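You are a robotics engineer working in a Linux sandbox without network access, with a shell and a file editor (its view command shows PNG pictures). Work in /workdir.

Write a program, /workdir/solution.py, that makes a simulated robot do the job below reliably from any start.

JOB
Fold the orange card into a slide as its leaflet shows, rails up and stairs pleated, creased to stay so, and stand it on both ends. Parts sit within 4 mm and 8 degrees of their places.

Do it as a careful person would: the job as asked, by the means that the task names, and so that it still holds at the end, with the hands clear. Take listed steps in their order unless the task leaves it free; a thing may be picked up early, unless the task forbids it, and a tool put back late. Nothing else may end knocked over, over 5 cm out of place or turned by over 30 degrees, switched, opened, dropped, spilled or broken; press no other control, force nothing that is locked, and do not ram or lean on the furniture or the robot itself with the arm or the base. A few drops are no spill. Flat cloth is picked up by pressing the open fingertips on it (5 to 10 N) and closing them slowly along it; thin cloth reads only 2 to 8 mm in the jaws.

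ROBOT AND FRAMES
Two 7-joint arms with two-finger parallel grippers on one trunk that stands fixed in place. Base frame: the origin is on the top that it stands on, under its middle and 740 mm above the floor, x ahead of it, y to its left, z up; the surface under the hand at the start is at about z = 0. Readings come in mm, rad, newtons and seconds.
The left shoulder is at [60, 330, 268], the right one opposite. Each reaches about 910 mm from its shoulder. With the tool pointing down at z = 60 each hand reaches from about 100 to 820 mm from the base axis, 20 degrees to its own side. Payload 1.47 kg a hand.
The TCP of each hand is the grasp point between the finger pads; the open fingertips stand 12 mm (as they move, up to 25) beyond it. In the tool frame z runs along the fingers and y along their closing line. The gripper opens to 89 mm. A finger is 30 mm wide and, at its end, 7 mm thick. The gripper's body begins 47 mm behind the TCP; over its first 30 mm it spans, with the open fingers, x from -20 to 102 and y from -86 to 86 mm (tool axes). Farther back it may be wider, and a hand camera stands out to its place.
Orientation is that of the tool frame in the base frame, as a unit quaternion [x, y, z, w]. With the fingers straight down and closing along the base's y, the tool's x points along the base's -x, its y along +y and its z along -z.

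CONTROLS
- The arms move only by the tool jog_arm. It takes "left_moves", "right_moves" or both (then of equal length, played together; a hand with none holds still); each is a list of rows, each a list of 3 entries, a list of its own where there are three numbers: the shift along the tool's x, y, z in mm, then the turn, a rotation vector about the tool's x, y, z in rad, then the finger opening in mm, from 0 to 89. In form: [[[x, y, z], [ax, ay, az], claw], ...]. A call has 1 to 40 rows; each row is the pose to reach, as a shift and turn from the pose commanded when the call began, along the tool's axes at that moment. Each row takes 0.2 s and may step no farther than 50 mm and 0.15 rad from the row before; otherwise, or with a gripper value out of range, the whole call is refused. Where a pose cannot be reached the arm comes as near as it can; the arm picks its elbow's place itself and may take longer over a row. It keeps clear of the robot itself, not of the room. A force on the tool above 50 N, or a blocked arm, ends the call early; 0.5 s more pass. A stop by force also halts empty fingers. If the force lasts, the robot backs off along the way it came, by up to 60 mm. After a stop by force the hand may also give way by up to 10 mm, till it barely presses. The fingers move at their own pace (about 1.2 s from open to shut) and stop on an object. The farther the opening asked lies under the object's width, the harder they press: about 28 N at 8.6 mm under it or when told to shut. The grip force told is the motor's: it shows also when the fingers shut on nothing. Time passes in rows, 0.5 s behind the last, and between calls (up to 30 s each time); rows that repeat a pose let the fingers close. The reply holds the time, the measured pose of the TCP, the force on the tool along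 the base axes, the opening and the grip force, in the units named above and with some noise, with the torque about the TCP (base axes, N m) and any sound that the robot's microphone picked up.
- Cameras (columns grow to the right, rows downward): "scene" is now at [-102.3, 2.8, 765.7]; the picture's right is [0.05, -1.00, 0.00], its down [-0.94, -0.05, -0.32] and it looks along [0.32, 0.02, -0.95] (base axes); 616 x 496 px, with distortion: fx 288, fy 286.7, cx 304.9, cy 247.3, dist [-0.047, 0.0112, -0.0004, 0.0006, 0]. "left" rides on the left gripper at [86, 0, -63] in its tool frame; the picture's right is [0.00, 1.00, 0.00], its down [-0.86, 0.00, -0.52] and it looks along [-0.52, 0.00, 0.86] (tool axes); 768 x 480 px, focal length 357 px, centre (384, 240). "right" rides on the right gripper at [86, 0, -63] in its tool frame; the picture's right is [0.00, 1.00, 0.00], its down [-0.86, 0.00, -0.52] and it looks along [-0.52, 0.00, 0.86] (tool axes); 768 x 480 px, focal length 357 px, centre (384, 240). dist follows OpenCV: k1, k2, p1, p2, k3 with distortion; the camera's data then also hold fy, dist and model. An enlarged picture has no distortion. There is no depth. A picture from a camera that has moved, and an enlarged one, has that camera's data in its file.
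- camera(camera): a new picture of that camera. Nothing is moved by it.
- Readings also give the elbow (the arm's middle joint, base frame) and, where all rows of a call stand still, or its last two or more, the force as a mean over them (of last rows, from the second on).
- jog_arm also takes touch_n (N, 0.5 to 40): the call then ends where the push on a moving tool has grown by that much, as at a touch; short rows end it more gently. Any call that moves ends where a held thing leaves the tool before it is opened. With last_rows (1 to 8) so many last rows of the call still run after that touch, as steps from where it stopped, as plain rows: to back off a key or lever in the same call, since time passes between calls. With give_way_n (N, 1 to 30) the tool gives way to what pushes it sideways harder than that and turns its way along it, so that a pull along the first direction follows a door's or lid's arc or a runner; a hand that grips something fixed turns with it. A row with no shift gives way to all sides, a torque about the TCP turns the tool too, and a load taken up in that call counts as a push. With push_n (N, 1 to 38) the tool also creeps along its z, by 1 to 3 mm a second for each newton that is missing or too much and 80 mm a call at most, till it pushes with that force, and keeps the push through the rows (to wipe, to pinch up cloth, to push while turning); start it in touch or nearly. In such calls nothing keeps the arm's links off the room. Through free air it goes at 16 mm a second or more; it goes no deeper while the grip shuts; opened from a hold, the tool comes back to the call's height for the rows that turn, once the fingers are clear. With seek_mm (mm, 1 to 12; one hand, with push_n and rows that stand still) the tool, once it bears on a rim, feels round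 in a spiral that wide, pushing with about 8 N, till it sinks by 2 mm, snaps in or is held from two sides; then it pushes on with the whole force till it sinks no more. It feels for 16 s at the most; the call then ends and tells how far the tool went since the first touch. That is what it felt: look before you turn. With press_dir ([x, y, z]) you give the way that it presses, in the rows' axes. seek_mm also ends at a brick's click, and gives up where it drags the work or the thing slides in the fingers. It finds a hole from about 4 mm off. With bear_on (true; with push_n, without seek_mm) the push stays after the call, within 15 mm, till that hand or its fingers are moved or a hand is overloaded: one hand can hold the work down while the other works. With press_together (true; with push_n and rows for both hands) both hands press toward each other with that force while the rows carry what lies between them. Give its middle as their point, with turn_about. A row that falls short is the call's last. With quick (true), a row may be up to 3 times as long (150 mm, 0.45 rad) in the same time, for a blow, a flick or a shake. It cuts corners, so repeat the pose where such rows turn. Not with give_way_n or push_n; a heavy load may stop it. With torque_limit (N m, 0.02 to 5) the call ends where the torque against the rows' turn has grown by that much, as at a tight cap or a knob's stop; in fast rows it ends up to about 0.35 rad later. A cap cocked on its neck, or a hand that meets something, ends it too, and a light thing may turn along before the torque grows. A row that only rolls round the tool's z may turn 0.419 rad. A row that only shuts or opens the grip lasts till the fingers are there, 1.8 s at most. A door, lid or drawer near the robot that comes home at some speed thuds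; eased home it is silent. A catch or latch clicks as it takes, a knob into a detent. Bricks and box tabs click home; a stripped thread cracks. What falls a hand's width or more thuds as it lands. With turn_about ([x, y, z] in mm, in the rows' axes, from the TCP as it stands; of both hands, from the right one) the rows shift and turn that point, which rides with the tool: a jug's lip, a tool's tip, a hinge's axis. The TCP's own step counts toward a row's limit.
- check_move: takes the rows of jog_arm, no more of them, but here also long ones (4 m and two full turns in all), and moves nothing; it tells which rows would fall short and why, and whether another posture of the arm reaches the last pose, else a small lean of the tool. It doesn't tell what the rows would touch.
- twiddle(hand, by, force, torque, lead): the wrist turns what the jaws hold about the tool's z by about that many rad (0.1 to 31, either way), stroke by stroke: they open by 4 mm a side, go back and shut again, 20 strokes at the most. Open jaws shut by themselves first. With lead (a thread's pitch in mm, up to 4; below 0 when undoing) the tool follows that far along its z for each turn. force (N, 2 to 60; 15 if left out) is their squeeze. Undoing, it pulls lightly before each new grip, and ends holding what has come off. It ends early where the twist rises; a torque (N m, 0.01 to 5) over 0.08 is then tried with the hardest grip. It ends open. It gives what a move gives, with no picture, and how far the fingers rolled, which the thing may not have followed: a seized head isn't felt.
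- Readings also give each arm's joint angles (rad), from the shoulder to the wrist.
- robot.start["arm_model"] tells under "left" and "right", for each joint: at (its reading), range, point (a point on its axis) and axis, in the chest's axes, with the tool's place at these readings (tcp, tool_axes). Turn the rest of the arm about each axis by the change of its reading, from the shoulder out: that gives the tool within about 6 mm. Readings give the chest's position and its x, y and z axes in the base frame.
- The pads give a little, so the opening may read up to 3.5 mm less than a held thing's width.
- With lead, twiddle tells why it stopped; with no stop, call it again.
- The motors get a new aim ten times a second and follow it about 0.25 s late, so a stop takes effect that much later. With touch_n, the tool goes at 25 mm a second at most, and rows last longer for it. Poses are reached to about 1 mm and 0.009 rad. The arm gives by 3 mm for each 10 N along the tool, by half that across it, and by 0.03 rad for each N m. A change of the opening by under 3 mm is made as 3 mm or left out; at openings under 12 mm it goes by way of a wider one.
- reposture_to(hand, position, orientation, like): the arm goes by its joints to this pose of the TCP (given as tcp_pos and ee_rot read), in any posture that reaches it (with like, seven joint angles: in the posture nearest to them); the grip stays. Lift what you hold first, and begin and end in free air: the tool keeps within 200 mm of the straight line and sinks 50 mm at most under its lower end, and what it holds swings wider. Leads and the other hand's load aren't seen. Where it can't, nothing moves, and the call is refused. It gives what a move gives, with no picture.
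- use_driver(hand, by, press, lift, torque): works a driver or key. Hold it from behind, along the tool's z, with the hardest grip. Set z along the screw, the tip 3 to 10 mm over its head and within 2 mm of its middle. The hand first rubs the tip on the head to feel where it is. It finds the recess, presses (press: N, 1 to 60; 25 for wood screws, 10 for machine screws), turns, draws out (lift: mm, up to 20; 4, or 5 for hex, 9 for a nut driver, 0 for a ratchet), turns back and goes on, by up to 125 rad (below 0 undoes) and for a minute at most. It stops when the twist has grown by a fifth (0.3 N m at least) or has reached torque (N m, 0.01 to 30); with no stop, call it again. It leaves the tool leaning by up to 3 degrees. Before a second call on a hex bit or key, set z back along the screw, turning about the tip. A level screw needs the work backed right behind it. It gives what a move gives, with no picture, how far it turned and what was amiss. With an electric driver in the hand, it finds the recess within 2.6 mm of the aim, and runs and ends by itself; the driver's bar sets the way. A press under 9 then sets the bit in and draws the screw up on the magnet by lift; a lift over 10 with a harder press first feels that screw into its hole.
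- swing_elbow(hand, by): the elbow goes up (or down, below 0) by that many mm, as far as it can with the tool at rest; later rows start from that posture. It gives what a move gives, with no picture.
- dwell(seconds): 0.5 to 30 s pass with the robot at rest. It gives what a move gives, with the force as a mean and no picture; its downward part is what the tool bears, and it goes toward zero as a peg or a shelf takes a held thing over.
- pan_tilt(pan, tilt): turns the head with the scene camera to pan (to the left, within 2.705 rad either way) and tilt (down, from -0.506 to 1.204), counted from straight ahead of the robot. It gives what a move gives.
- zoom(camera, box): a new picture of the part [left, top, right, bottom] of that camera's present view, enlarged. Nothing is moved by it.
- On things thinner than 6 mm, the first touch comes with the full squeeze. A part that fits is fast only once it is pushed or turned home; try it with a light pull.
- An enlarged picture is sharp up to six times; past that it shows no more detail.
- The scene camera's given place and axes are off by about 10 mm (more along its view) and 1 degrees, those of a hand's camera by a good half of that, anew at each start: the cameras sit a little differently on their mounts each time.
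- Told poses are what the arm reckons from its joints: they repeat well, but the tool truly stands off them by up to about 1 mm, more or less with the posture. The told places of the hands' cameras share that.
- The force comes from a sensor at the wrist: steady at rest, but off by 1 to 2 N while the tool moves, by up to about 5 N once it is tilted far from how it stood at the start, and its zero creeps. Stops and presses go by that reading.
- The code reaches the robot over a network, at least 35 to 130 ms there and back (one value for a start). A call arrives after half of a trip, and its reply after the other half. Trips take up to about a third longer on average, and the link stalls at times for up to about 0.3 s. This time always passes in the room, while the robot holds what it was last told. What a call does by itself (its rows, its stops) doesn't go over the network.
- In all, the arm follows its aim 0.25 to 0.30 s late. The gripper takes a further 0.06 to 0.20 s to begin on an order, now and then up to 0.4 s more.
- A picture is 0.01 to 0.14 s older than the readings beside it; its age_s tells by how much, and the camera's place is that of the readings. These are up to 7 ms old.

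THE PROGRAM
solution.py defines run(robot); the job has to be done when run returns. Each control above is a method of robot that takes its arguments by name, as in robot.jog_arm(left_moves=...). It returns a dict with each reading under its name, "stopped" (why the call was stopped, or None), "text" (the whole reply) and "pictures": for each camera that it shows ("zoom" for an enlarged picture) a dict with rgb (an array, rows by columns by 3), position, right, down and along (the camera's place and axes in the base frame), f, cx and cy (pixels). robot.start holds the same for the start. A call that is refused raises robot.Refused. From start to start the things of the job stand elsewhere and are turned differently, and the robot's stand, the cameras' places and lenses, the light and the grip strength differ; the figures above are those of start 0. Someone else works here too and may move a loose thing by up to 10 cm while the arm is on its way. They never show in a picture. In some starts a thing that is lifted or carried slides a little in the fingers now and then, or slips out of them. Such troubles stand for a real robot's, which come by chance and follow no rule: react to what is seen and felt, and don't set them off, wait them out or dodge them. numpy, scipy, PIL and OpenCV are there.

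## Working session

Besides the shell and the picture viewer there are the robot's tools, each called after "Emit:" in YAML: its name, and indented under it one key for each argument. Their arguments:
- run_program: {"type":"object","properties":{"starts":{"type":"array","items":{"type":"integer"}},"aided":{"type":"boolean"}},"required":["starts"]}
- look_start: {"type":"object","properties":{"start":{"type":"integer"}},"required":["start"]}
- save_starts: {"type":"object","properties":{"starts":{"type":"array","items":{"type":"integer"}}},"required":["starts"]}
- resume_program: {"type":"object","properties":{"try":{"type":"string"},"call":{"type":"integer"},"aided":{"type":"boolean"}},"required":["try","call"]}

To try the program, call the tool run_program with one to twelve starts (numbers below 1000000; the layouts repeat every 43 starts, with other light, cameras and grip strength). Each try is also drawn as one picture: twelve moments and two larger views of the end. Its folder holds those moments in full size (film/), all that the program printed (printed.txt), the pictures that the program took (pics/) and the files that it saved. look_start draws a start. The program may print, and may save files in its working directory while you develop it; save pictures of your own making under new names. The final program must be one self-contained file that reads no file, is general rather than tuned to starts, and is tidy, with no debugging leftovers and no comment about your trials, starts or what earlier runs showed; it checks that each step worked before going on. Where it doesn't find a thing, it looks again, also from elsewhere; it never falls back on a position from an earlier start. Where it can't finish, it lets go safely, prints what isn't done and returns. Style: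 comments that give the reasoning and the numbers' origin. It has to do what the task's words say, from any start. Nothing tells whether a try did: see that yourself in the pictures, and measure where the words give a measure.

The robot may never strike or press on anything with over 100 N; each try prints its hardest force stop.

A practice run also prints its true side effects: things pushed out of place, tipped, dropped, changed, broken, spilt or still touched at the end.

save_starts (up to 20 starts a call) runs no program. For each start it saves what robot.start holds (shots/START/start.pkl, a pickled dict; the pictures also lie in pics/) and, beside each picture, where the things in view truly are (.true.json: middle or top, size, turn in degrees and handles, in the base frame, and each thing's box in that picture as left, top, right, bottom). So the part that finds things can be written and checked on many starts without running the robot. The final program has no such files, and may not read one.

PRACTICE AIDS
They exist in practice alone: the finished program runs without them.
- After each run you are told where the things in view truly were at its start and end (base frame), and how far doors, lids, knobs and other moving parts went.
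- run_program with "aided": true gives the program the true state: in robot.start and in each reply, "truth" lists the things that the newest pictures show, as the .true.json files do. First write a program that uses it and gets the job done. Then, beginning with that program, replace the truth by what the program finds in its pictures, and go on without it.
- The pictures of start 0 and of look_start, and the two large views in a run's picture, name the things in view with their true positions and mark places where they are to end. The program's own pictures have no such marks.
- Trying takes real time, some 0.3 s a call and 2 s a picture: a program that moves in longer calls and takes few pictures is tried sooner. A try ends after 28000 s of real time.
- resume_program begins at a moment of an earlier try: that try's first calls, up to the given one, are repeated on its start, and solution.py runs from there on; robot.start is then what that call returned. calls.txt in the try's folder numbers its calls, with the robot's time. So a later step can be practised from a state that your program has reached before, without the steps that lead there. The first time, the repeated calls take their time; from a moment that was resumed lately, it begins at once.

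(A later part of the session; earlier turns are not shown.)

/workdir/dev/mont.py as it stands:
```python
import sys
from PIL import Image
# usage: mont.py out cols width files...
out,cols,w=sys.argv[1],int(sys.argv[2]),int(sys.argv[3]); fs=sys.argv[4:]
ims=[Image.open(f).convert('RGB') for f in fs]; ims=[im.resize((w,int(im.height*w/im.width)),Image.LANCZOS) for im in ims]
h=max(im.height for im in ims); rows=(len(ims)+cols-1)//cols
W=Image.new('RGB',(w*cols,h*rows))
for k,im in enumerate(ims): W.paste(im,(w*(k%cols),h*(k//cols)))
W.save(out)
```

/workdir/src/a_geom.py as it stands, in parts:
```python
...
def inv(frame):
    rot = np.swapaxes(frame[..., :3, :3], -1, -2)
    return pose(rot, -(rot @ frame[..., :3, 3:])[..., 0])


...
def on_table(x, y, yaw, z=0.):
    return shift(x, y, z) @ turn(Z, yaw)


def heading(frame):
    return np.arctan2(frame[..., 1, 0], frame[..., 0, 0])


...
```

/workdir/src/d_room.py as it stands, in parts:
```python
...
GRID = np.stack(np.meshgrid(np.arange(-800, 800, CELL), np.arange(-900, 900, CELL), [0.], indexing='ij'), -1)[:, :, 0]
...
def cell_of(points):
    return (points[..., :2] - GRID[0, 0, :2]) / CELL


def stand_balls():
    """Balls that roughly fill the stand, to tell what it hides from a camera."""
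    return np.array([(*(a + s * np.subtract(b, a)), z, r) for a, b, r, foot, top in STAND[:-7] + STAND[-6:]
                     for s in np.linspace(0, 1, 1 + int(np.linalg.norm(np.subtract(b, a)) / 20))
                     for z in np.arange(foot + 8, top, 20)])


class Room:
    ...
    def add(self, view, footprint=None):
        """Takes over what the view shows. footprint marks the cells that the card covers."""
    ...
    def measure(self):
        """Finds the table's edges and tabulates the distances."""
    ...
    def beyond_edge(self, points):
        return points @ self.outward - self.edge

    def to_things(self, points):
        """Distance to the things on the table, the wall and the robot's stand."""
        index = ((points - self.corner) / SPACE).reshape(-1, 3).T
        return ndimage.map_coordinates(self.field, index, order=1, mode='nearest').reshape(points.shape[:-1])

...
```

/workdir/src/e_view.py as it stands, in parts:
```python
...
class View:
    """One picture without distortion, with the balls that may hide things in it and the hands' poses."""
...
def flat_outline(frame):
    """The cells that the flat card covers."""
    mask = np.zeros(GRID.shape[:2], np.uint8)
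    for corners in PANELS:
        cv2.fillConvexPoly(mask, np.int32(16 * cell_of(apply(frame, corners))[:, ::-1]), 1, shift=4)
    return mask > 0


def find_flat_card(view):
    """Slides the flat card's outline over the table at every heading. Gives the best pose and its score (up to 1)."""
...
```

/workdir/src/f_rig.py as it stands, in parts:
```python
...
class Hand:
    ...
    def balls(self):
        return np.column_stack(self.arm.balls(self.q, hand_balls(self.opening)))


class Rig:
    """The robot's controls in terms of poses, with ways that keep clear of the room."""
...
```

Emit:
run_program:
  starts: [16,17,18,19,20,21,22,23,24,25,26,27]
  aided: true

```text
start 16: the program ran to its end; ended at 26 s after 18 calls; force stops 0; side effects: none; picture: runs/034_start16/film.png
truly, at the start (base frame, mm): orange card slide middle [113.0, 97.0, 1.0], turned -108.0 degrees; water chute middle [388.0, -617.0, 48.0], turned -90.0 degrees; wooden parts holder middle [360.0, -625.0, 44.0], turned -90.0 degrees; beaded lane line middle [325.0, -625.0, 23.0], turned -90.0 degrees; slide leaflet middle [328.0, 96.0, 133.0], turned -85.0 degrees; tower staircase middle [225.0, -550.0, 35.0], turned -90.0 degrees
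truly, at the end (base frame, mm): orange card slide middle [113.0, 97.0, 1.0], turned -108.0 degrees; water chute middle [388.0, -617.0, 48.0], turned -90.0 degrees; beaded lane line middle [325.0, -625.0, 23.0], turned -90.0 degrees; slide tower middle [225.0, -630.0, 41.0], turned -90.0 degrees; wooden parts holder middle [360.0, -625.0, 44.0], turned -90.0 degrees; tower staircase middle [225.0, -550.0, 35.0], turned -90.0 degrees
edge [-1.    -0.031  0.   ] 130.67843560515144 718.8683143249142
clear 66.66526794433594
[-0.695 -0.3   -0.005  1.7    0.     1.74   2.499] [338.2 564.5 451.6] 12.7
clear 64.06216430664062
[-0.665 -0.298 -0.026  1.698 -0.007  1.742 -2.494] [ 339.  -564.4  451.6] 18.1

start 17: the program ran to its end; ended at 27 s after 19 calls; force stops 0; side effects: none; picture: runs/034_start17/film.png
truly, at the start (base frame, mm): orange card slide middle [142.0, -19.0, 1.0], turned -82.0 degrees; slide leaflet middle [454.0, -41.0, 133.0], turned -97.0 degrees; orange card slide bottom riser middle [179.0, -267.0, 1.0], turned to -0.0 degrees (shut -94.0, open 0.0); orange card slide lower tread middle [175.0, -239.0, 1.0], turned to -0.0 degrees (shut 94.0, open 0.0); orange card slide middle riser middle [171.0, -211.0, 1.0], turned to -0.0 degrees (shut -94.0, open 0.0); orange card slide upper tread middle [167.0, -183.0, 1.0], turned to -0.0 degrees (shut 94.0, open 0.0); orange card slide top riser middle [162.0, -156.0, 1.0], turned to -0.0 degrees (shut -94.0, open 0.0); orange card slide platform middle [157.0, -120.0, 1.0], turned to -0.0 degrees (shut -42.0, open 0.0); orange card slide far rail middle [174.0, -15.0, 1.0], turned to 0.0 degrees (shut 92.0, open 0.0)
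truly, at the end (base frame, mm): orange card slide middle [142.0, -19.0, 1.0], turned -82.0 degrees; water chute middle [438.0, -667.0, 48.0], turned -90.0 degrees; tower staircase middle [275.0, -600.0, 35.0], turned -90.0 degrees; slide tower middle [275.0, -680.0, 41.0], turned -90.0 degrees; beaded lane line middle [375.0, -675.0, 23.0], turned -90.0 degrees
truly, parts that move: orange card slide bottom riser turns from -94 (shut) to 0 (open) degrees: -0 at the start, -0 to -0 on the way, -0 at the end; orange card slide lower tread turns from 94 (shut) to 0 (open) degrees: -0 at the start, -0 to -0 on the way, -0 at the end; orange card slide middle riser turns from -94 (shut) to 0 (open) degrees: -0 at the start, -0 to -0 on the way, -0 at the end; orange card slide upper tread turns from 94 (shut) to 0 (open) degrees: -0 at the start, -0 to -0 on the way, -0 at the end; orange card slide top riser turns from -94 (shut) to 0 (open) degrees: -0 at the start, -0 to -0 on the way, -0 at the end; orange card slide platform turns from -42 (shut) to 0 (open) degrees: -0 at the start, -0 to -0 on the way, -0 at the end; orange card slide far rail turns from 92 (shut) to 0 (open) degrees: 0 at the start, 0 to 0 on the way, 0 at the end
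edge [-1.    -0.024  0.   ] 82.41126573984957 737.7106569574319
clear 66.1285171508789
[-0.665 -0.302 -0.026  1.702 -0.005  1.742 -2.492] [338.4 563.6 451.5] 15.1
clear 66.17606353759766
[-0.677 -0.297 -0.016  1.696 -0.005  1.744 -2.494] [ 339.4 -563.9  451.2] 19.8

start 18: the program ran to its end; ended at 22 s after 17 calls; force stops 0; side effects: none; picture: runs/034_start18/film.png
truly, at the start (base frame, mm): orange card slide middle [104.0, 106.0, 1.0], turned 71.0 degrees; slide leaflet middle [411.0, 73.0, 133.0], turned -106.0 degrees; orange card slide near rail middle [135.0, 96.0, 1.0], turned to 0.0 degrees (shut 92.0, open 0.0); orange card slide bottom riser middle [184.0, 343.0, 1.0], turned to -0.0 degrees (shut -94.0, open 0.0); orange card slide lower tread middle [175.0, 316.0, 1.0], turned to -0.0 degrees (shut 94.0, open 0.0)
truly, at the end (base frame, mm): orange card slide middle [104.0, 106.0, 1.0], turned 71.0 degrees; water chute middle [438.0, -567.0, 48.0], turned -90.0 degrees; slide tower middle [275.0, -580.0, 41.0], turned -90.0 degrees; beaded lane line middle [375.0, -575.0, 23.0], turned -90.0 degrees; tower staircase middle [275.0, -500.0, 35.0], turned -90.0 degrees; wire ladder middle [283.0, -655.0, 24.0], turned -90.0 degrees; wooden parts holder middle [410.0, -575.0, 44.0], turned -90.0 degrees
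truly, parts that move: orange card slide near rail turns from 92 (shut) to 0 (open) degrees: 0 at the start, 0 to 0 on the way, 0 at the end; orange card slide bottom riser turns from -94 (shut) to 0 (open) degrees: -0 at the start, -0 to -0 on the way, -0 at the end; orange card slide lower tread turns from 94 (shut) to 0 (open) degrees: -0 at the start, -0 to -0 on the way, -0 at the end
edge [-1.    -0.021  0.   ] 72.52695319951245 741.1378947317976
clear 67.30228424072266
[-0.689 -0.304 -0.009  1.703  0.     1.735  2.419] [339.  564.5 451.2] 10.8
clear 67.11803436279297
[-0.658 -0.3   -0.031  1.698 -0.005  1.744 -2.286] [ 339.2 -563.2  451.8] 14.9

start 19: the program ran to its end; ended at 24 s after 17 calls; force stops 0; side effects: none; picture: runs/034_start19/film.png
truly, at the start (base frame, mm): orange card slide middle [54.0, -143.0, 1.0], turned 70.0 degrees; orange card slide lower tread middle [131.0, 65.0, 1.0], turned to -0.0 degrees (shut 94.0, open 0.0); orange card slide bottom riser middle [141.0, 91.0, 1.0], turned to -0.0 degrees (shut -94.0, open 0.0); orange card slide middle riser middle [121.0, 39.0, 1.0], turned to -0.0 degrees (shut -94.0, open 0.0); orange card slide upper tread middle [111.0, 13.0, 1.0], turned to -0.0 degrees (shut 94.0, open 0.0); orange card slide top riser middle [102.0, -14.0, 1.0], turned to -0.0 degrees (shut -94.0, open 0.0); orange card slide platform middle [89.0, -47.0, 1.0], turned to -0.0 degrees (shut -42.0, open 0.0)
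truly, at the end (base frame, mm): orange card slide middle [54.0, -143.0, 1.0], turned 70.0 degrees
truly, parts that move: orange card slide lower tread turns from 94 (shut) to 0 (open) degrees: -0 at the start, -0 to -0 on the way, -0 at the end; orange card slide bottom riser turns from -94 (shut) to 0 (open) degrees: -0 at the start, -0 to -0 on the way, -0 at the end; orange card slide middle riser turns from -94 (shut) to 0 (open) degrees: -0 at the start, -0 to -0 on the way, -0 at the end; orange card slide upper tread turns from 94 (shut) to 0 (open) degrees: -0 at the start, -0 to -0 on the way, -0 at the end; orange card slide top riser turns from -94 (shut) to 0 (open) degrees: -0 at the start, -0 to -0 on the way, -0 at the end; orange card slide platform turns from -42 (shut) to 0 (open) degrees: -0 at the start, -0 to -0 on the way, -0 at the end
edge [1. 0. 0.] 224.0 588.0
clear 127.40855407714844
[-0.661 -0.298 -0.026  1.698 -0.007  1.744 -2.304] [339.5 563.4 451.2] 15.1
clear 58.45722961425781
[-6.950e-01 -3.000e-01 -5.000e-03  1.700e+00  2.000e-03  1.738e+00
  2.417e+00] [ 339.3 -564.7  451.6] 16.6

start 20: the program ran to its end; ended at 26 s after 19 calls; force stops 0; side effects: none; picture: runs/034_start20/film.png
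truly, at the start (base frame, mm): orange card slide middle [152.0, 13.0, 1.0], turned -83.0 degrees; slide leaflet middle [428.0, -176.0, 133.0], turned -110.0 degrees; orange card slide upper tread middle [172.0, -152.0, 1.0], turned to -0.0 degrees (shut 94.0, open 0.0); orange card slide top riser middle [169.0, -124.0, 1.0], turned to -0.0 degrees (shut -94.0, open 0.0); orange card slide middle riser middle [175.0, -180.0, 1.0], turned to -0.0 degrees (shut -94.0, open 0.0); orange card slide platform middle [164.0, -88.0, 1.0], turned to -0.0 degrees (shut -42.0, open 0.0); orange card slide lower tread middle [179.0, -208.0, 1.0], turned to -0.0 degrees (shut 94.0, open 0.0); orange card slide bottom riser middle [182.0, -235.0, 1.0], turned to -0.0 degrees (shut -94.0, open 0.0); orange card slide far rail middle [184.0, 16.0, 1.0], turned to 0.0 degrees (shut 92.0, open 0.0); orange card slide near rail middle [120.0, 8.0, 1.0], turned to 0.0 degrees (shut 92.0, open 0.0)
truly, at the end (base frame, mm): orange card slide middle [152.0, 13.0, 1.0], turned -83.0 degrees; water chute middle [438.0, -667.0, 48.0], turned -90.0 degrees; tower staircase middle [275.0, -600.0, 35.0], turned -90.0 degrees; slide tower middle [275.0, -680.0, 41.0], turned -90.0 degrees; beaded lane line middle [375.0, -675.0, 23.0], turned -90.0 degrees
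truly, parts that move: orange card slide upper tread turns from 94 (shut) to 0 (open) degrees: -0 at the start, -0 to -0 on the way, -0 at the end; orange card slide top riser turns from -94 (shut) to 0 (open) degrees: -0 at the start, -0 to -0 on the way, -0 at the end; orange card slide middle riser turns from -94 (shut) to 0 (open) degrees: -0 at the start, -0 to -0 on the way, -0 at the end; orange card slide platform turns from -42 (shut) to 0 (open) degrees: -0 at the start, -0 to -0 on the way, -0 at the end; orange card slide lower tread turns from 94 (shut) to 0 (open) degrees: -0 at the start, -0 to -0 on the way, -0 at the end; orange card slide bottom riser turns from -94 (shut) to 0 (open) degrees: -0 at the start, -0 to -0 on the way, -0 at the end; orange card slide far rail turns from 92 (shut) to 0 (open) degrees: 0 at the start, 0 to 0 on the way, 0 at the end; orange card slide near rail turns from 92 (shut) to 0 (open) degrees: 0 at the start, 0 to 0 on the way, 0 at the end
edge [-1.  0.  0.] 92.00000000000007 795.9999999999999
clear 77.48951721191406
[-0.672 -0.302 -0.019  1.7   -0.007  1.738 -2.457] [338.9 564.5 451.9] 15.1
clear 66.2937240600586
[-0.653 -0.298 -0.035  1.696 -0.01   1.742 -2.407] [ 339.4 -564.4  451.7] 18.8

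start 21: the program ran to its end; ended at 26 s after 19 calls; force stops 0; side effects: none; picture: runs/034_start21/film.png
truly, at the start (base frame, mm): orange card slide middle [162.0, -5.0, 1.0], turned -90.0 degrees; slide leaflet middle [382.0, -90.0, 133.0], turned -71.0 degrees; orange card slide middle riser middle [163.0, -199.0, 1.0], turned to -0.0 degrees (shut -94.0, open 0.0); orange card slide upper tread middle [163.0, -171.0, 1.0], turned to -0.0 degrees (shut 94.0, open 0.0); orange card slide lower tread middle [164.0, -227.0, 1.0], turned to -0.0 degrees (shut 94.0, open 0.0); orange card slide top riser middle [163.0, -143.0, 1.0], turned to -0.0 degrees (shut -94.0, open 0.0); orange card slide bottom riser middle [164.0, -255.0, 1.0], turned to -0.0 degrees (shut -94.0, open 0.0); orange card slide platform middle [163.0, -107.0, 1.0], turned to -0.0 degrees (shut -42.0, open 0.0); orange card slide far rail middle [194.0, -6.0, 1.0], turned to 0.0 degrees (shut 92.0, open 0.0); orange card slide near rail middle [130.0, -6.0, 1.0], turned to 0.0 degrees (shut 92.0, open 0.0)
truly, at the end (base frame, mm): orange card slide middle [162.0, -5.0, 1.0], turned -90.0 degrees; water chute middle [438.0, -617.0, 48.0], turned -90.0 degrees; slide tower middle [275.0, -630.0, 41.0], turned -90.0 degrees; beaded lane line middle [375.0, -625.0, 23.0], turned -90.0 degrees; tower staircase middle [275.0, -550.0, 35.0], turned -90.0 degrees; wooden parts holder middle [410.0, -625.0, 44.0], turned -90.0 degrees
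truly, parts that move: orange card slide middle riser turns from -94 (shut) to 0 (open) degrees: -0 at the start, -0 to -0 on the way, -0 at the end; orange card slide upper tread turns from 94 (shut) to 0 (open) degrees: -0 at the start, -0 to -0 on the way, -0 at the end; orange card slide lower tread turns from 94 (shut) to 0 (open) degrees: -0 at the start, -0 to -0 on the way, -0 at the end; orange card slide top riser turns from -94 (shut) to 0 (open) degrees: -0 at the start, -0 to -0 on the way, -0 at the end; orange card slide bottom riser turns from -94 (shut) to 0 (open) degrees: -0 at the start, -0 to -0 on the way, -0 at the end; orange card slide platform turns from -42 (shut) to 0 (open) degrees: -0 at the start, -0 to -0 on the way, -0 at the end; orange card slide far rail turns from 92 (shut) to 0 (open) degrees: 0 at the start, 0 to 0 on the way, 0 at the end; orange card slide near rail turns from 92 (shut) to 0 (open) degrees: 0 at the start, 0 to 0 on the way, 0 at the end
edge [-1.  0.  0.] 72.00000000000007 744.0000000000001
clear 66.06283569335938
[-0.667 -0.3   -0.026  1.698 -0.005  1.742 -2.492] [338.5 564.4 451.5] 14.2
clear 65.94036102294922
[-0.658 -0.305 -0.031  1.705 -0.009  1.735 -2.464] [ 338.9 -563.7  451.6] 18.8

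start 22: the program ran to its end; ended at 27 s after 19 calls; force stops 0; side effects: none; picture: runs/034_start22/film.png
truly, at the start (base frame, mm): orange card slide middle [142.0, -32.0, 1.0], turned -89.0 degrees; slide leaflet middle [469.0, -205.0, 133.0], turned -97.0 degrees; orange card slide lower tread middle [146.0, -254.0, 1.0], turned to -0.0 degrees (shut 94.0, open 0.0); orange card slide bottom riser middle [146.0, -282.0, 1.0], turned to -0.0 degrees (shut -94.0, open 0.0); orange card slide middle riser middle [145.0, -226.0, 1.0], turned to -0.0 degrees (shut -94.0, open 0.0); orange card slide upper tread middle [145.0, -198.0, 1.0], turned to -0.0 degrees (shut 94.0, open 0.0); orange card slide top riser middle [144.0, -170.0, 1.0], turned to -0.0 degrees (shut -94.0, open 0.0); orange card slide platform middle [144.0, -134.0, 1.0], turned to -0.0 degrees (shut -42.0, open 0.0); orange card slide far rail middle [174.0, -33.0, 1.0], turned to 0.0 degrees (shut 92.0, open 0.0); orange card slide near rail middle [110.0, -34.0, 1.0], turned to 0.0 degrees (shut 92.0, open 0.0)
truly, at the end (base frame, mm): orange card slide middle [142.0, -32.0, 1.0], turned -89.0 degrees
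truly, parts that move: orange card slide lower tread turns from 94 (shut) to 0 (open) degrees: -0 at the start, -0 to -0 on the way, -0 at the end; orange card slide bottom riser turns from -94 (shut) to 0 (open) degrees: -0 at the start, -0 to -0 on the way, -0 at the end; orange card slide middle riser turns from -94 (shut) to 0 (open) degrees: -0 at the start, -0 to -0 on the way, -0 at the end; orange card slide upper tread turns from 94 (shut) to 0 (open) degrees: -0 at the start, -0 to -0 on the way, -0 at the end; orange card slide top riser turns from -94 (shut) to 0 (open) degrees: -0 at the start, -0 to -0 on the way, -0 at the end; orange card slide platform turns from -42 (shut) to 0 (open) degrees: -0 at the start, -0 to -0 on the way, -0 at the end; orange card slide far rail turns from 92 (shut) to 0 (open) degrees: 0 at the start, 0 to 0 on the way, 0 at the end; orange card slide near rail turns from 92 (shut) to 0 (open) degrees: 0 at the start, 0 to 0 on the way, 0 at the end
edge [-1.    -0.014  0.   ] 75.26655844707155 806.3102712837305
clear 66.7953872680664
[-0.668 -0.3   -0.021  1.7   -0.003  1.74  -2.494] [339.8 563.1 451.2] 15.7
clear 57.69164276123047
[-0.658 -0.302 -0.031  1.702 -0.007  1.738 -2.457] [ 339.2 -563.9  451.5] 20.3

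start 23: the program ran to its end; ended at 27 s after 19 calls; force stops 0; side effects: none; picture: runs/034_start23/film.png
truly, at the start (base frame, mm): orange card slide middle [133.0, -26.0, 1.0], turned 47.0 degrees; slide leaflet middle [453.0, -186.0, 133.0], turned -71.0 degrees; orange card slide bottom riser middle [304.0, 157.0, 1.0], turned to -0.0 degrees (shut -94.0, open 0.0); orange card slide lower tread middle [284.0, 136.0, 1.0], turned to -0.0 degrees (shut 94.0, open 0.0); orange card slide middle riser middle [265.0, 116.0, 1.0], turned to -0.0 degrees (shut -94.0, open 0.0); orange card slide upper tread middle [246.0, 95.0, 1.0], turned to -0.0 degrees (shut 94.0, open 0.0); orange card slide top riser middle [227.0, 75.0, 1.0], turned to -0.0 degrees (shut -94.0, open 0.0); orange card slide platform middle [202.0, 48.0, 1.0], turned to -0.0 degrees (shut -42.0, open 0.0); orange card slide near rail middle [157.0, -47.0, 1.0], turned to 0.0 degrees (shut 92.0, open 0.0); orange card slide far rail middle [110.0, -3.0, 1.0], turned to 0.0 degrees (shut 92.0, open 0.0)
truly, at the end (base frame, mm): orange card slide middle [133.0, -26.0, 1.0], turned 47.0 degrees
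truly, parts that move: orange card slide bottom riser turns from -94 (shut) to 0 (open) degrees: -0 at the start, -0 to -0 on the way, -0 at the end; orange card slide lower tread turns from 94 (shut) to 0 (open) degrees: -0 at the start, -0 to -0 on the way, -0 at the end; orange card slide middle riser turns from -94 (shut) to 0 (open) degrees: -0 at the start, -0 to -0 on the way, -0 at the end; orange card slide upper tread turns from 94 (shut) to 0 (open) degrees: -0 at the start, -0 to -0 on the way, -0 at the end; orange card slide top riser turns from -94 (shut) to 0 (open) degrees: -0 at the start, -0 to -0 on the way, -0 at the end; orange card slide platform turns from -42 (shut) to 0 (open) degrees: -0 at the start, -0 to -0 on the way, -0 at the end; orange card slide near rail turns from 92 (shut) to 0 (open) degrees: 0 at the start, 0 to 0 on the way, 0 at the end; orange card slide far rail turns from 92 (shut) to 0 (open) degrees: 0 at the start, 0 to 0 on the way, 0 at the end
edge [-1.  0.  0.] 76.00000000000004 716.0000000000001
clear 67.40504455566406
[-0.661 -0.3   -0.03   1.7   -0.005  1.742 -2.447] [338.5 563.8 451.5] 15.1
clear 56.817352294921875
[-0.66  -0.304 -0.03   1.705 -0.007  1.735 -2.438] [ 339.  -564.   450.9] 19.8

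start 24: the program ran to its end; ended at 25 s after 18 calls; force stops 0; side effects: none; picture: runs/034_start24/film.png
truly, at the start (base frame, mm): orange card slide middle [125.0, -4.0, 1.0], turned -87.0 degrees; slide leaflet middle [357.0, -43.0, 133.0], turned -71.0 degrees; orange card slide far rail middle [157.0, -3.0, 1.0], turned to 0.0 degrees (shut 92.0, open 0.0); orange card slide top riser middle [133.0, -142.0, 1.0], turned to -0.0 degrees (shut -94.0, open 0.0); orange card slide upper tread middle [135.0, -170.0, 1.0], turned to -0.0 degrees (shut 94.0, open 0.0); orange card slide platform middle [131.0, -106.0, 1.0], turned to -0.0 degrees (shut -42.0, open 0.0); orange card slide middle riser middle [136.0, -198.0, 1.0], turned to -0.0 degrees (shut -94.0, open 0.0); orange card slide lower tread middle [138.0, -226.0, 1.0], turned to -0.0 degrees (shut 94.0, open 0.0); orange card slide bottom riser middle [140.0, -254.0, 1.0], turned to -0.0 degrees (shut -94.0, open 0.0); orange card slide near rail middle [92.0, -7.0, 1.0], turned to 0.0 degrees (shut 92.0, open 0.0)
truly, at the end (base frame, mm): orange card slide middle [125.0, -4.0, 1.0], turned -87.0 degrees; water chute middle [438.0, -667.0, 48.0], turned -90.0 degrees; tower staircase middle [275.0, -600.0, 35.0], turned -90.0 degrees; slide tower middle [275.0, -680.0, 41.0], turned -90.0 degrees; beaded lane line middle [375.0, -675.0, 23.0], turned -90.0 degrees
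truly, parts that move: orange card slide far rail turns from 92 (shut) to 0 (open) degrees: 0 at the start, 0 to 0 on the way, 0 at the end; orange card slide top riser turns from -94 (shut) to 0 (open) degrees: -0 at the start, -0 to -0 on the way, -0 at the end; orange card slide upper tread turns from 94 (shut) to 0 (open) degrees: -0 at the start, -0 to -0 on the way, -0 at the end; orange card slide platform turns from -42 (shut) to 0 (open) degrees: -0 at the start, -0 to -0 on the way, -0 at the end; orange card slide middle riser turns from -94 (shut) to 0 (open) degrees: -0 at the start, -0 to -0 on the way, -0 at the end; orange card slide lower tread turns from 94 (shut) to 0 (open) degrees: -0 at the start, -0 to -0 on the way, -0 at the end; orange card slide bottom riser turns from -94 (shut) to 0 (open) degrees: -0 at the start, -0 to -0 on the way, -0 at the end; orange card slide near rail turns from 92 (shut) to 0 (open) degrees: 0 at the start, 0 to 0 on the way, 0 at the end
edge [-1.     0.007  0.   ] 78.1763011465739 731.305339055357
clear 66.9841537475586
[-0.663 -0.302 -0.03   1.702 -0.007  1.738 -2.477] [338.4 564.7 451.6] 13.9
clear 66.24959564208984
[-0.656 -0.297 -0.033  1.696 -0.007  1.742 -2.409] [ 339.5 -564.6  451.1] 17.5

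start 25: the program ran to its end; ended at 25 s after 17 calls; force stops 0; side effects: none; picture: runs/034_start25/film.png
truly, at the start (base frame, mm): orange card slide middle [100.0, -81.0, 1.0], turned 94.0 degrees; orange card slide near rail middle [133.0, -78.0, 1.0], turned to 0.0 degrees (shut 92.0, open 0.0); orange card slide platform middle [94.0, 21.0, 1.0], turned to -0.0 degrees (shut -42.0, open 0.0); orange card slide top riser middle [92.0, 57.0, 1.0], turned to -0.0 degrees (shut -94.0, open 0.0); orange card slide upper tread middle [90.0, 85.0, 1.0], turned to -0.0 degrees (shut 94.0, open 0.0); orange card slide far rail middle [68.0, -82.0, 1.0], turned to 0.0 degrees (shut 92.0, open 0.0); orange card slide middle riser middle [88.0, 113.0, 1.0], turned to -0.0 degrees (shut -94.0, open 0.0)
truly, at the end (base frame, mm): orange card slide middle [100.0, -81.0, 1.0], turned 94.0 degrees
truly, parts that move: orange card slide near rail turns from 92 (shut) to 0 (open) degrees: 0 at the start, 0 to 0 on the way, 0 at the end; orange card slide platform turns from -42 (shut) to 0 (open) degrees: -0 at the start, -0 to -0 on the way, -0 at the end; orange card slide top riser turns from -94 (shut) to 0 (open) degrees: -0 at the start, -0 to -0 on the way, -0 at the end; orange card slide upper tread turns from 94 (shut) to 0 (open) degrees: -0 at the start, -0 to -0 on the way, -0 at the end; orange card slide far rail turns from 92 (shut) to 0 (open) degrees: 0 at the start, 0 to 0 on the way, 0 at the end; orange card slide middle riser turns from -94 (shut) to 0 (open) degrees: -0 at the start, -0 to -0 on the way, -0 at the end
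edge [1. 0. 0.] 288.0 544.0
clear 122.06558227539062
[-0.665 -0.298 -0.021  1.698 -0.01   1.738 -2.295] [340.1 563.9 451.3] 15.8
clear 109.76817321777344
[-0.695 -0.3   -0.005  1.698  0.     1.742  2.496] [ 338.8 -564.4  452. ] 17.2

start 26: the program ran to its end; ended at 26 s after 19 calls; force stops 0; side effects: none; picture: runs/034_start26/film.png
truly, at the start (base frame, mm): orange card slide middle [141.0, 19.0, 1.0], turned -116.0 degrees; orange card slide far rail middle [170.0, 4.0, 1.0], turned to 0.0 degrees (shut 92.0, open 0.0); orange card slide platform middle [97.0, -73.0, 1.0], turned to -0.0 degrees (shut -42.0, open 0.0); orange card slide near rail middle [111.0, 32.0, 1.0], turned to 0.0 degrees (shut 92.0, open 0.0); orange card slide top riser middle [81.0, -106.0, 1.0], turned to -0.0 degrees (shut -94.0, open 0.0); orange card slide upper tread middle [69.0, -131.0, 1.0], turned to -0.0 degrees (shut 94.0, open 0.0)
truly, at the end (base frame, mm): orange card slide middle [141.0, 19.0, 1.0], turned -116.0 degrees
truly, parts that move: orange card slide far rail turns from 92 (shut) to 0 (open) degrees: 0 at the start, 0 to 0 on the way, 0 at the end; orange card slide platform turns from -42 (shut) to 0 (open) degrees: -0 at the start, -0 to -0 on the way, -0 at the end; orange card slide near rail turns from 92 (shut) to 0 (open) degrees: 0 at the start, 0 to 0 on the way, 0 at the end; orange card slide top riser turns from -94 (shut) to 0 (open) degrees: -0 at the start, -0 to -0 on the way, -0 at the end; orange card slide upper tread turns from 94 (shut) to 0 (open) degrees: -0 at the start, -0 to -0 on the way, -0 at the end
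edge [1.    0.014 0.   ] 336.69328144476174 493.40410856784877
clear 37.61119842529297
[-0.656 -0.295 -0.031  1.693 -0.009  1.745 -2.347] [339.4 564.2 451.3] 14.8
clear 115.89596557617188
[-0.663 -0.297 -0.023  1.696 -0.01   1.744 -2.459] [ 340.  -563.1  451.4] 18.8

start 27: the program ran to its end; ended at 27 s after 20 calls; force stops 0; side effects: none; picture: runs/034_start27/film.png
truly, at the start (base frame, mm): orange card slide middle [143.0, -6.0, 1.0], turned -64.0 degrees; slide leaflet middle [383.0, -108.0, 133.0], turned -75.0 degrees; orange card slide bottom riser middle [254.0, -230.0, 1.0], turned to -0.0 degrees (shut -94.0, open 0.0); orange card slide lower tread middle [242.0, -205.0, 1.0], turned to -0.0 degrees (shut 94.0, open 0.0); orange card slide middle riser middle [229.0, -180.0, 1.0], turned to -0.0 degrees (shut -94.0, open 0.0); orange card slide upper tread middle [217.0, -155.0, 1.0], turned to -0.0 degrees (shut 94.0, open 0.0); orange card slide top riser middle [204.0, -130.0, 1.0], turned to -0.0 degrees (shut -94.0, open 0.0); orange card slide platform middle [188.0, -98.0, 1.0], turned to -0.0 degrees (shut -42.0, open 0.0); orange card slide far rail middle [172.0, 7.0, 1.0], turned to 0.0 degrees (shut 92.0, open 0.0)
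truly, at the end (base frame, mm): orange card slide middle [143.0, -6.0, 1.0], turned -64.0 degrees; water chute middle [438.0, -667.0, 48.0], turned -90.0 degrees; tower staircase middle [275.0, -600.0, 35.0], turned -90.0 degrees; slide tower middle [275.0, -680.0, 41.0], turned -90.0 degrees; beaded lane line middle [375.0, -675.0, 23.0], turned -90.0 degrees
truly, parts that move: orange card slide bottom riser turns from -94 (shut) to 0 (open) degrees: -0 at the start, -0 to -0 on the way, -0 at the end; orange card slide lower tread turns from 94 (shut) to 0 (open) degrees: -0 at the start, -0 to -0 on the way, -0 at the end; orange card slide middle riser turns from -94 (shut) to 0 (open) degrees: -0 at the start, -0 to -0 on the way, -0 at the end; orange card slide upper tread turns from 94 (shut) to 0 (open) degrees: -0 at the start, -0 to -0 on the way, -0 at the end; orange card slide top riser turns from -94 (shut) to 0 (open) degrees: -0 at the start, -0 to -0 on the way, -0 at the end; orange card slide platform turns from -42 (shut) to 0 (open) degrees: -0 at the start, -0 to -0 on the way, -0 at the end; orange card slide far rail turns from 92 (shut) to 0 (open) degrees: 0 at the start, 0 to 0 on the way, 0 at the end
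edge [-1.     0.014  0.   ] 74.47182330999595 785.6462443817954
clear 69.3106689453125
[-0.674 -0.302 -0.021  1.703 -0.003  1.737 -2.498] [338.6 564.4 451.3] 15.2
clear 66.67464447021484
[-0.667 -0.302 -0.024  1.703 -0.005  1.737 -2.45 ] [ 339.3 -564.   451.2] 19.9
```

Emit:
run_program:
  starts: [28,29,30,31]
  aided: true

```text
start 28: the program ran to its end; ended at 23 s after 17 calls; force stops 0; side effects: none; picture: runs/035_start28/film.png
truly, at the start (base frame, mm): orange card slide middle [131.0, 54.0, 1.0], turned 81.0 degrees; slide leaflet middle [440.0, 43.0, 133.0], turned -78.0 degrees; orange card slide bottom riser middle [170.0, 301.0, 1.0], turned to -0.0 degrees (shut -94.0, open 0.0); orange card slide lower tread middle [166.0, 274.0, 1.0], turned to -0.0 degrees (shut 94.0, open 0.0); orange card slide middle riser middle [162.0, 246.0, 1.0], turned to -0.0 degrees (shut -94.0, open 0.0)
truly, at the end (base frame, mm): orange card slide middle [131.0, 54.0, 1.0], turned 81.0 degrees; water chute middle [438.0, -667.0, 48.0], turned -90.0 degrees; tower staircase middle [275.0, -600.0, 35.0], turned -90.0 degrees; slide tower middle [275.0, -680.0, 41.0], turned -90.0 degrees; beaded lane line middle [375.0, -675.0, 23.0], turned -90.0 degrees
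truly, parts that move: orange card slide bottom riser turns from -94 (shut) to 0 (open) degrees: -0 at the start, -0 to -0 on the way, -0 at the end; orange card slide lower tread turns from 94 (shut) to 0 (open) degrees: -0 at the start, -0 to -0 on the way, -0 at the end; orange card slide middle riser turns from -94 (shut) to 0 (open) degrees: -0 at the start, -0 to -0 on the way, -0 at the end
edge [-1.    0.01  0.  ] 75.45041838784651 721.6573918249444
clear 66.91404724121094
[-6.980e-01 -3.020e-01  2.000e-03  1.702e+00 -2.000e-03  1.738e+00
  2.501e+00] [339.1 564.  451.6] 12.0
clear 66.50387573242188
[-0.665 -0.305 -0.028  1.703 -0.003  1.737 -2.471] [ 338.3 -564.2  451.6] 15.8

start 29: the program ran to its end; ended at 23 s after 17 calls; force stops 0; side effects: none; picture: runs/035_start29/film.png
truly, at the start (base frame, mm): orange card slide middle [101.0, 75.0, 1.0], turned -93.0 degrees; slide leaflet middle [419.0, -18.0, 133.0], turned -81.0 degrees; orange card slide far rail middle [133.0, 72.0, 1.0], turned to 0.0 degrees (shut 92.0, open 0.0); orange card slide platform middle [96.0, -27.0, 1.0], turned to -0.0 degrees (shut -42.0, open 0.0); orange card slide top riser middle [94.0, -63.0, 1.0], turned to -0.0 degrees (shut -94.0, open 0.0); orange card slide upper tread middle [92.0, -91.0, 1.0], turned to -0.0 degrees (shut 94.0, open 0.0); orange card slide near rail middle [69.0, 76.0, 1.0], turned to 0.0 degrees (shut 92.0, open 0.0)
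truly, at the end (base frame, mm): orange card slide middle [101.0, 75.0, 1.0], turned -93.0 degrees; water chute middle [438.0, -567.0, 48.0], turned -90.0 degrees; slide tower middle [275.0, -580.0, 41.0], turned -90.0 degrees; beaded lane line middle [375.0, -575.0, 23.0], turned -90.0 degrees; tower staircase middle [275.0, -500.0, 35.0], turned -90.0 degrees; wire ladder middle [283.0, -655.0, 24.0], turned -90.0 degrees; wooden parts holder middle [410.0, -575.0, 44.0], turned -90.0 degrees
truly, parts that move: orange card slide far rail turns from 92 (shut) to 0 (open) degrees: 0 at the start, 0 to 0 on the way, 0 at the end; orange card slide platform turns from -42 (shut) to 0 (open) degrees: -0 at the start, -0 to -0 on the way, -0 at the end; orange card slide top riser turns from -94 (shut) to 0 (open) degrees: -0 at the start, -0 to -0 on the way, -0 at the end; orange card slide upper tread turns from 94 (shut) to 0 (open) degrees: -0 at the start, -0 to -0 on the way, -0 at the end; orange card slide near rail turns from 92 (shut) to 0 (open) degrees: 0 at the start, 0 to 0 on the way, 0 at the end
edge [-1.     0.017  0.   ] 83.14949088414727 732.4874740863214
clear 67.95913696289062
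[-0.693 -0.304 -0.005  1.703  0.     1.737  2.499] [338.7 564.2 451.4] 11.8
clear 66.73870849609375
[-0.66  -0.302 -0.031  1.702 -0.007  1.742 -2.299] [ 338.  -564.2  451.3] 15.8

start 30: the program ran to its end; ended at 21 s after 16 calls; force stops 0; side effects: none; picture: runs/035_start30/film.png
truly, at the start (base frame, mm): orange card slide middle [222.0, 311.0, 1.0], turned 52.0 degrees; slide leaflet middle [351.0, 59.0, 133.0], turned -154.0 degrees; orange card slide middle riser middle [341.0, 465.0, 1.0], turned to -0.0 degrees (shut -94.0, open 0.0); orange card slide lower tread middle [358.0, 487.0, 1.0], turned to -0.0 degrees (shut 94.0, open 0.0); orange card slide upper tread middle [324.0, 443.0, 1.0], turned to -0.0 degrees (shut 94.0, open 0.0); orange card slide bottom riser middle [375.0, 509.0, 1.0], turned to -0.0 degrees (shut -94.0, open 0.0); orange card slide top riser middle [306.0, 421.0, 1.0], turned to -0.0 degrees (shut -94.0, open 0.0); orange card slide platform middle [284.0, 392.0, 1.0], turned to -0.0 degrees (shut -42.0, open 0.0); orange card slide far rail middle [197.0, 332.0, 1.0], turned to 0.0 degrees (shut 92.0, open 0.0); orange card slide near rail middle [248.0, 292.0, 1.0], turned to 0.0 degrees (shut 92.0, open 0.0)
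truly, at the end (base frame, mm): orange card slide middle [222.0, 311.0, 1.0], turned 52.0 degrees
truly, parts that move: orange card slide middle riser turns from -94 (shut) to 0 (open) degrees: -0 at the start, -0 to -0 on the way, -0 at the end; orange card slide lower tread turns from 94 (shut) to 0 (open) degrees: -0 at the start, -0 to -0 on the way, -0 at the end; orange card slide upper tread turns from 94 (shut) to 0 (open) degrees: -0 at the start, -0 to -0 on the way, -0 at the end; orange card slide bottom riser turns from -94 (shut) to 0 (open) degrees: -0 at the start, -0 to -0 on the way, -0 at the end; orange card slide top riser turns from -94 (shut) to 0 (open) degrees: -0 at the start, -0 to -0 on the way, -0 at the end; orange card slide platform turns from -42 (shut) to 0 (open) degrees: -0 at the start, -0 to -0 on the way, -0 at the end; orange card slide far rail turns from 92 (shut) to 0 (open) degrees: 0 at the start, 0 to 0 on the way, 0 at the end; orange card slide near rail turns from 92 (shut) to 0 (open) degrees: 0 at the start, 0 to 0 on the way, 0 at the end
edge [-0.705  0.71   0.   ] 293.2265618763139 564.6551810728776
clear 66.88844299316406
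[-0.702 -0.295  0.     1.693  0.005  1.745  2.496] [339.4 564.9 451.9] 11.4
clear 66.85675811767578
[ 0.363 -0.304 -0.01   1.702 -0.003  1.737 -2.353] [ 401.9 -204.8  451.8] 13.7

start 31: the program ran to its end; ended at 27 s after 18 calls; force stops 0; side effects: none; picture: runs/035_start31/film.png
truly, at the start (base frame, mm): orange card slide middle [124.0, 22.0, 1.0], turned -114.0 degrees; slide leaflet middle [361.0, 41.0, 133.0], turned -108.0 degrees; orange card slide far rail middle [153.0, 8.0, 1.0], turned to 0.0 degrees (shut 92.0, open 0.0); orange card slide platform middle [83.0, -72.0, 1.0], turned to -0.0 degrees (shut -42.0, open 0.0); orange card slide near rail middle [94.0, 34.0, 1.0], turned to 0.0 degrees (shut 92.0, open 0.0)
truly, at the end (base frame, mm): orange card slide middle [124.0, 22.0, 1.0], turned -114.0 degrees; water chute middle [438.0, -667.0, 48.0], turned -90.0 degrees; tower staircase middle [275.0, -600.0, 35.0], turned -90.0 degrees; slide tower middle [275.0, -680.0, 41.0], turned -90.0 degrees; beaded lane line middle [375.0, -675.0, 23.0], turned -90.0 degrees
truly, parts that move: orange card slide far rail turns from 92 (shut) to 0 (open) degrees: 0 at the start, 0 to 0 on the way, 0 at the end; orange card slide platform turns from -42 (shut) to 0 (open) degrees: -0 at the start, -0 to -0 on the way, -0 at the end; orange card slide near rail turns from 92 (shut) to 0 (open) degrees: 0 at the start, 0 to 0 on the way, 0 at the end
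edge [-1.  0.  0.] 72.00000000000001 760.0000000000001
clear 66.29247283935547
[-6.950e-01 -3.020e-01 -3.000e-03  1.702e+00  2.000e-03  1.738e+00
  2.498e+00] [338.9 564.1 451.7] 14.5
clear 67.56523895263672
[-0.661 -0.298 -0.024  1.696 -0.012  1.744 -2.456] [ 339.3 -564.2  451.8] 19.3
```

```bash
cd /workdir
ls runs/031_start26 runs/026_start26; python3 dev/mont.py /tmp/m.png 2 768 runs/031_start26/freeB4.png runs/031_start26/free4.png runs/030_start26/freeB1.png runs/026_start26/V1.png 2>&1 | tail -1 || true; ls runs/030_start26
```

```text
runs/026_start26:
V-1.json
V-1.png
V1.json
V1.png
calls.txt
film
film.png
pics
printed.txt
solution.py

runs/031_start26:
calls.txt
film
film.png
free3.json
free3.png
free4.json
free4.png
freeB3.json
freeB3.png
freeB4.json
freeB4.png
pics
printed.txt
solution.py
top3.json
top3.png
top4.json
top4.png
topB3.json
topB3.png
topB4.json
topB4.png
FileNotFoundError: [Errno 2] No such file or directory: 'runs/030_start26/freeB1.png'
calls.txt
film
film.png
free0.json
free0.png
free1.json
free1.png
free2.json
free2.png
free3.json
free3.png
free4.json
free4.png
pics
printed.txt
solution.py
top0.json
top0.png
top1.json
top1.png
top2.json
top2.png
top3.json
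top3.png
top4.json
top4.png
topB0.json
topB0.png
topB1.json
topB1.png
topB2.json
topB2.png
topB3.json
topB3.png
topB4.json
topB4.png
```

```bash
cd /workdir && python3 dev/mont.py /tmp/m.png 2 768 runs/031_start26/freeB4.png runs/031_start26/free4.png runs/030_start26/topB1.png runs/026_start26/V1.png
```

```text
(no output)
```

View /tmp/m.png

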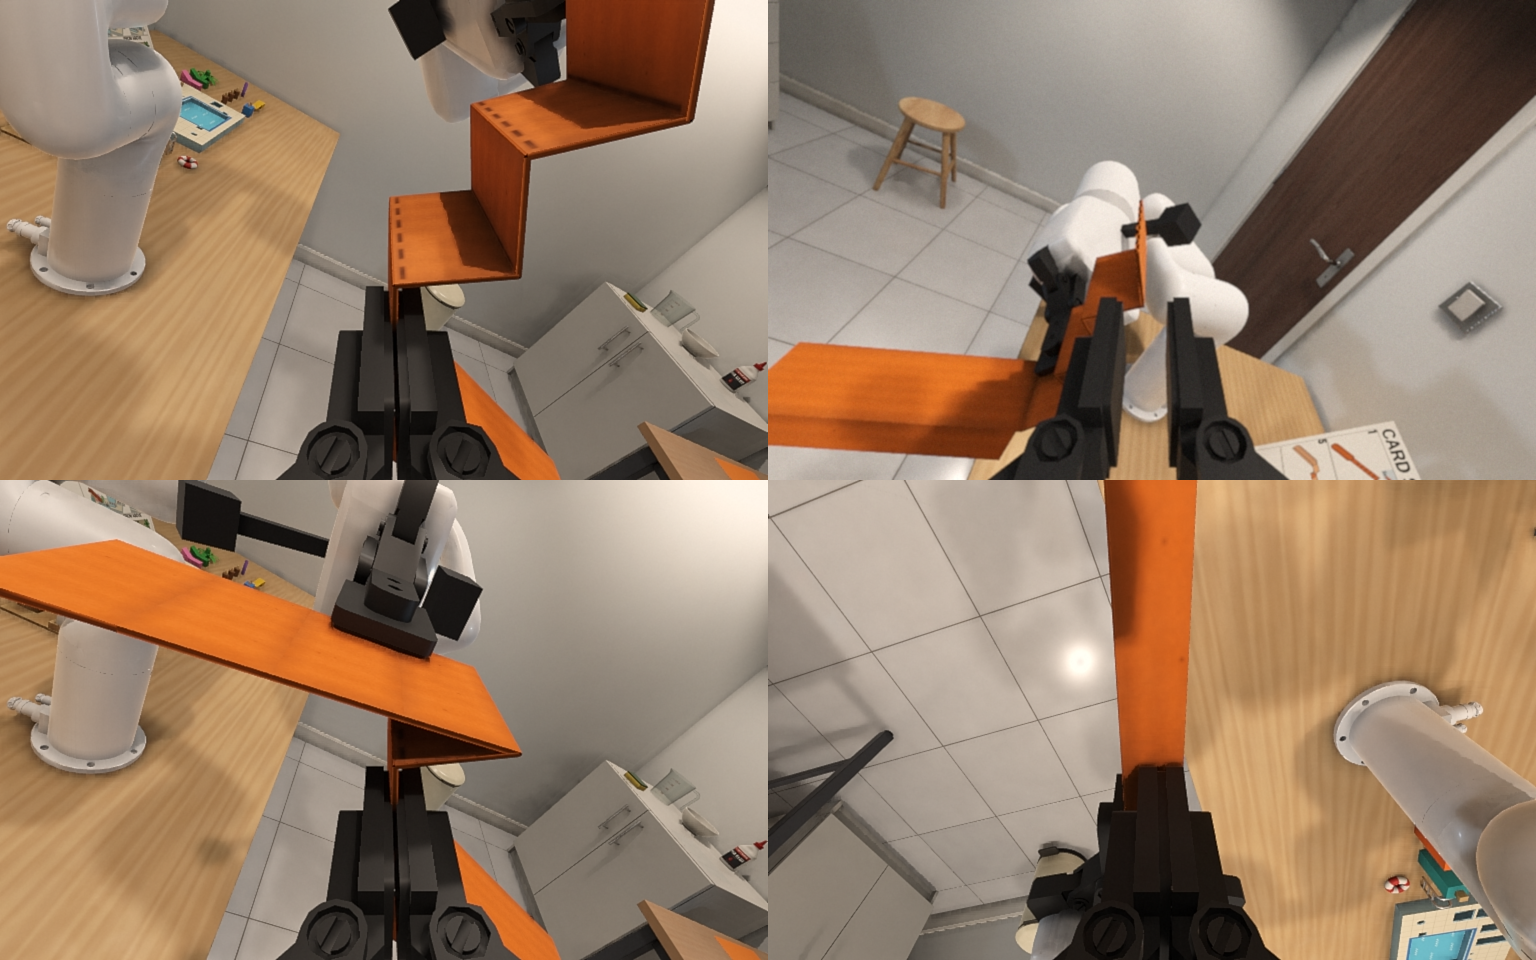

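```bash
cd /workdir && cat > dev/data.py <<'EOF'
import sys,glob,pickle,time,json,os
sys.path.insert(0,'/workdir')
import numpy as np
from PIL import Image
_src=''.join(open(f).read() for f in sorted(glob.glob('/workdir/src/[a-z]_*.py')))
open('/tmp/sol_%d.py'%os.getpid(),'w').write(_src)
exec(compile(_src,'/tmp/sol_%d.py'%os.getpid(),'exec'))
np.set_printoptions(precision=2,suppress=True,linewidth=170)
LAY=[n for n in range(32) if n!=5]
class Dummy:
    class Refused(Exception): pass
    def __init__(s,start): s.start=start
def survey_data(n):
    return pickle.load(open(glob.glob('/workdir/runs/03[2-5]_start%d/survey.pkl'%n)[0],'rb'))
def truth_card(truths,z=.9):
    """flat card's frame from truth lists"""
    mids={'orange card slide':(80,0),'platform':(182,0),'top riser':(218,0),'upper tread':(246,0),'middle riser':(274,0),'lower tread':(302,0),'bottom riser':(330,0)}
    U=[];P=[];yaw=None
    for t in truths:
        for th in (t['things'] if isinstance(t,dict) else t or []):
            k=th['name'].replace('orange card slide ','')
            if k in mids:
                U.append(mids[k][0]); P.append(th['centre'][:2])
                if 'yaw' in th and k=='orange card slide': yaw=np.radians(th['yaw'])
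    if not U: return None
    U=np.array(U,float);P=np.array(P)
    if np.ptp(U)>150: d=np.polyfit(U,P,1)[0]; yaw=np.arctan2(d[1],d[0])
    if yaw is None: return None
    o=(P-np.outer(U,[np.cos(yaw),np.sin(yaw)])).mean(0)
    return on_table(*o,yaw,z)
def mkview(rig,entry,name='scene'):
    pic,truth,read=entry
    for h in rig.hands: h.read(read); h.aim=h.at
    return View(pic,rig.cameras[name],np.vstack([stand_balls()]+[h.balls() for h in rig.hands]),{h:h.at for h in rig.hands})
def load(n):
    d=survey_data(n); rig=Rig(Dummy(d['start']))
    pre=[mkview(rig,d['pre%g'%p]) for p in (1.4,-1.4,0)]
    park=[mkview(rig,d['park%g'%p]) for p in (1.4,-1.4,0)]
    return rig,pre,park,truth_card([d[k][1] for k in d if k!='start'])
def mapimg(room,cards=(),pts=(),box=(-450,750,-700,700),scale=1):
    im=np.zeros(GRID.shape[:2]+(3,),np.uint8); im[room.bare]=(200,170,120); im[~room.bare]=(60,60,60); im[room.beyond_edge(GRID)>0]=(120,140,170)
    im[room.to_things(GRID+[0,0,30])<.5]=(20,20,20); im[(room.to_things(GRID+[0,0,90])<.5)&(room.to_things(GRID+[0,0,30])>=.5)]=(110,110,110)
    for f,c in cards: im[flat_outline(f)]=c
    for p,c in pts:
        i,j=np.int32(cell_of(np.array(p))); im[i-1:i+2,j-1:j+2]=c
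    a=np.int32(cell_of(np.array([box[0],box[2]])));b=np.int32(cell_of(np.array([box[1],box[3]])))
    return np.ascontiguousarray(im[a[0]:b[0],a[1]:b[1]][::-1,::-1])
def sheet(ims,cols,out,labels=None):
    h,w=ims[0].shape[:2]; rows=-(-len(ims)//cols); W=np.zeros((h*rows,w*cols,3),np.uint8)
    for k,im in enumerate(ims):
        im=np.ascontiguousarray(im)
        if labels: cv2.putText(im,str(labels[k]),(4,16),0,.55,(255,255,0),2)
        W[h*(k//cols):h*(k//cols)+im.shape[0],w*(k%cols):w*(k%cols)+im.shape[1]]=im
    Image.fromarray(W).save(out)
EOF
cat > /tmp/t3.py <<'EOF'
exec(open('/workdir/dev/data.py').read())
ims=[]
for n in LAY:
    rig,pre,park,C=load(n)
    F,s=find_flat_card(park[-1])
    for v in pre+park: rig.room.add(v,flat_outline(F))
    rig.room.measure(); D=inv(C)@F
    print(n,'%.2f'%s,D[:2,3].round(0),'%.0f'%np.degrees(heading(D)),end=' | ')
    ims.append(mapimg(rig.room,[(F,(255,120,0))],box=(-400,700,-620,620)))
sheet(ims,6,'/tmp/m.png',LAY)
EOF
time python3 /tmp/t3.py
```

```text
0 0.08 [1136.   14.] 171 | 1 0.09 [807. 595.] 169 | 2 0.07 [1134.   87.] 172 | 3 0.10 [1026.  349.] 179 | 4 0.11 [-106. -646.] -164 | 6 0.02 [881. 555.] 169 | 7 0.03 [772. 558.] 171 | 8 0.15 [932. 338.] 149 | 9 0.03 [982. 629.] -169 | 10 0.01 [765. 298.] -14 | 11 0.13 [ 930. -172.] 109 | 12 0.14 [ 917. -159.] 109 | 13 0.14 [919. 354.] 151 | 14 0.09 [-750.   96.] -56 | 15 0.05 [-682. -689.] -5 | 16 0.13 [938. 423.] 153 | 17 0.10 [965.   9.] 126 | 18 0.00 [ 203. -568.] 172 | 19 0.12 [1005.  676.] -169 | 20 0.09 [1126.  259.] -178 | 21 0.12 [940. 124.] 138 | 22 0.04 [120. 358.] -16 | 23 0.03 [ 332. -328.] -152 | 24 0.09 [1056.  176.] 156 | 25 0.14 [1112.   41.] 167 | 26 0.11 [-333. -393.] 152 | 27 0.09 [1100. -153.] 151 | 28 0.10 [-556. -472.] 156 | 29 0.04 [972. 223.] 141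 | 30 0.19 [-424. -318.] 158 | 31 0.09 [860. 781.] -156 | 
real	1m13.839s
user	1m13.348s
sys	0m0.707s
```

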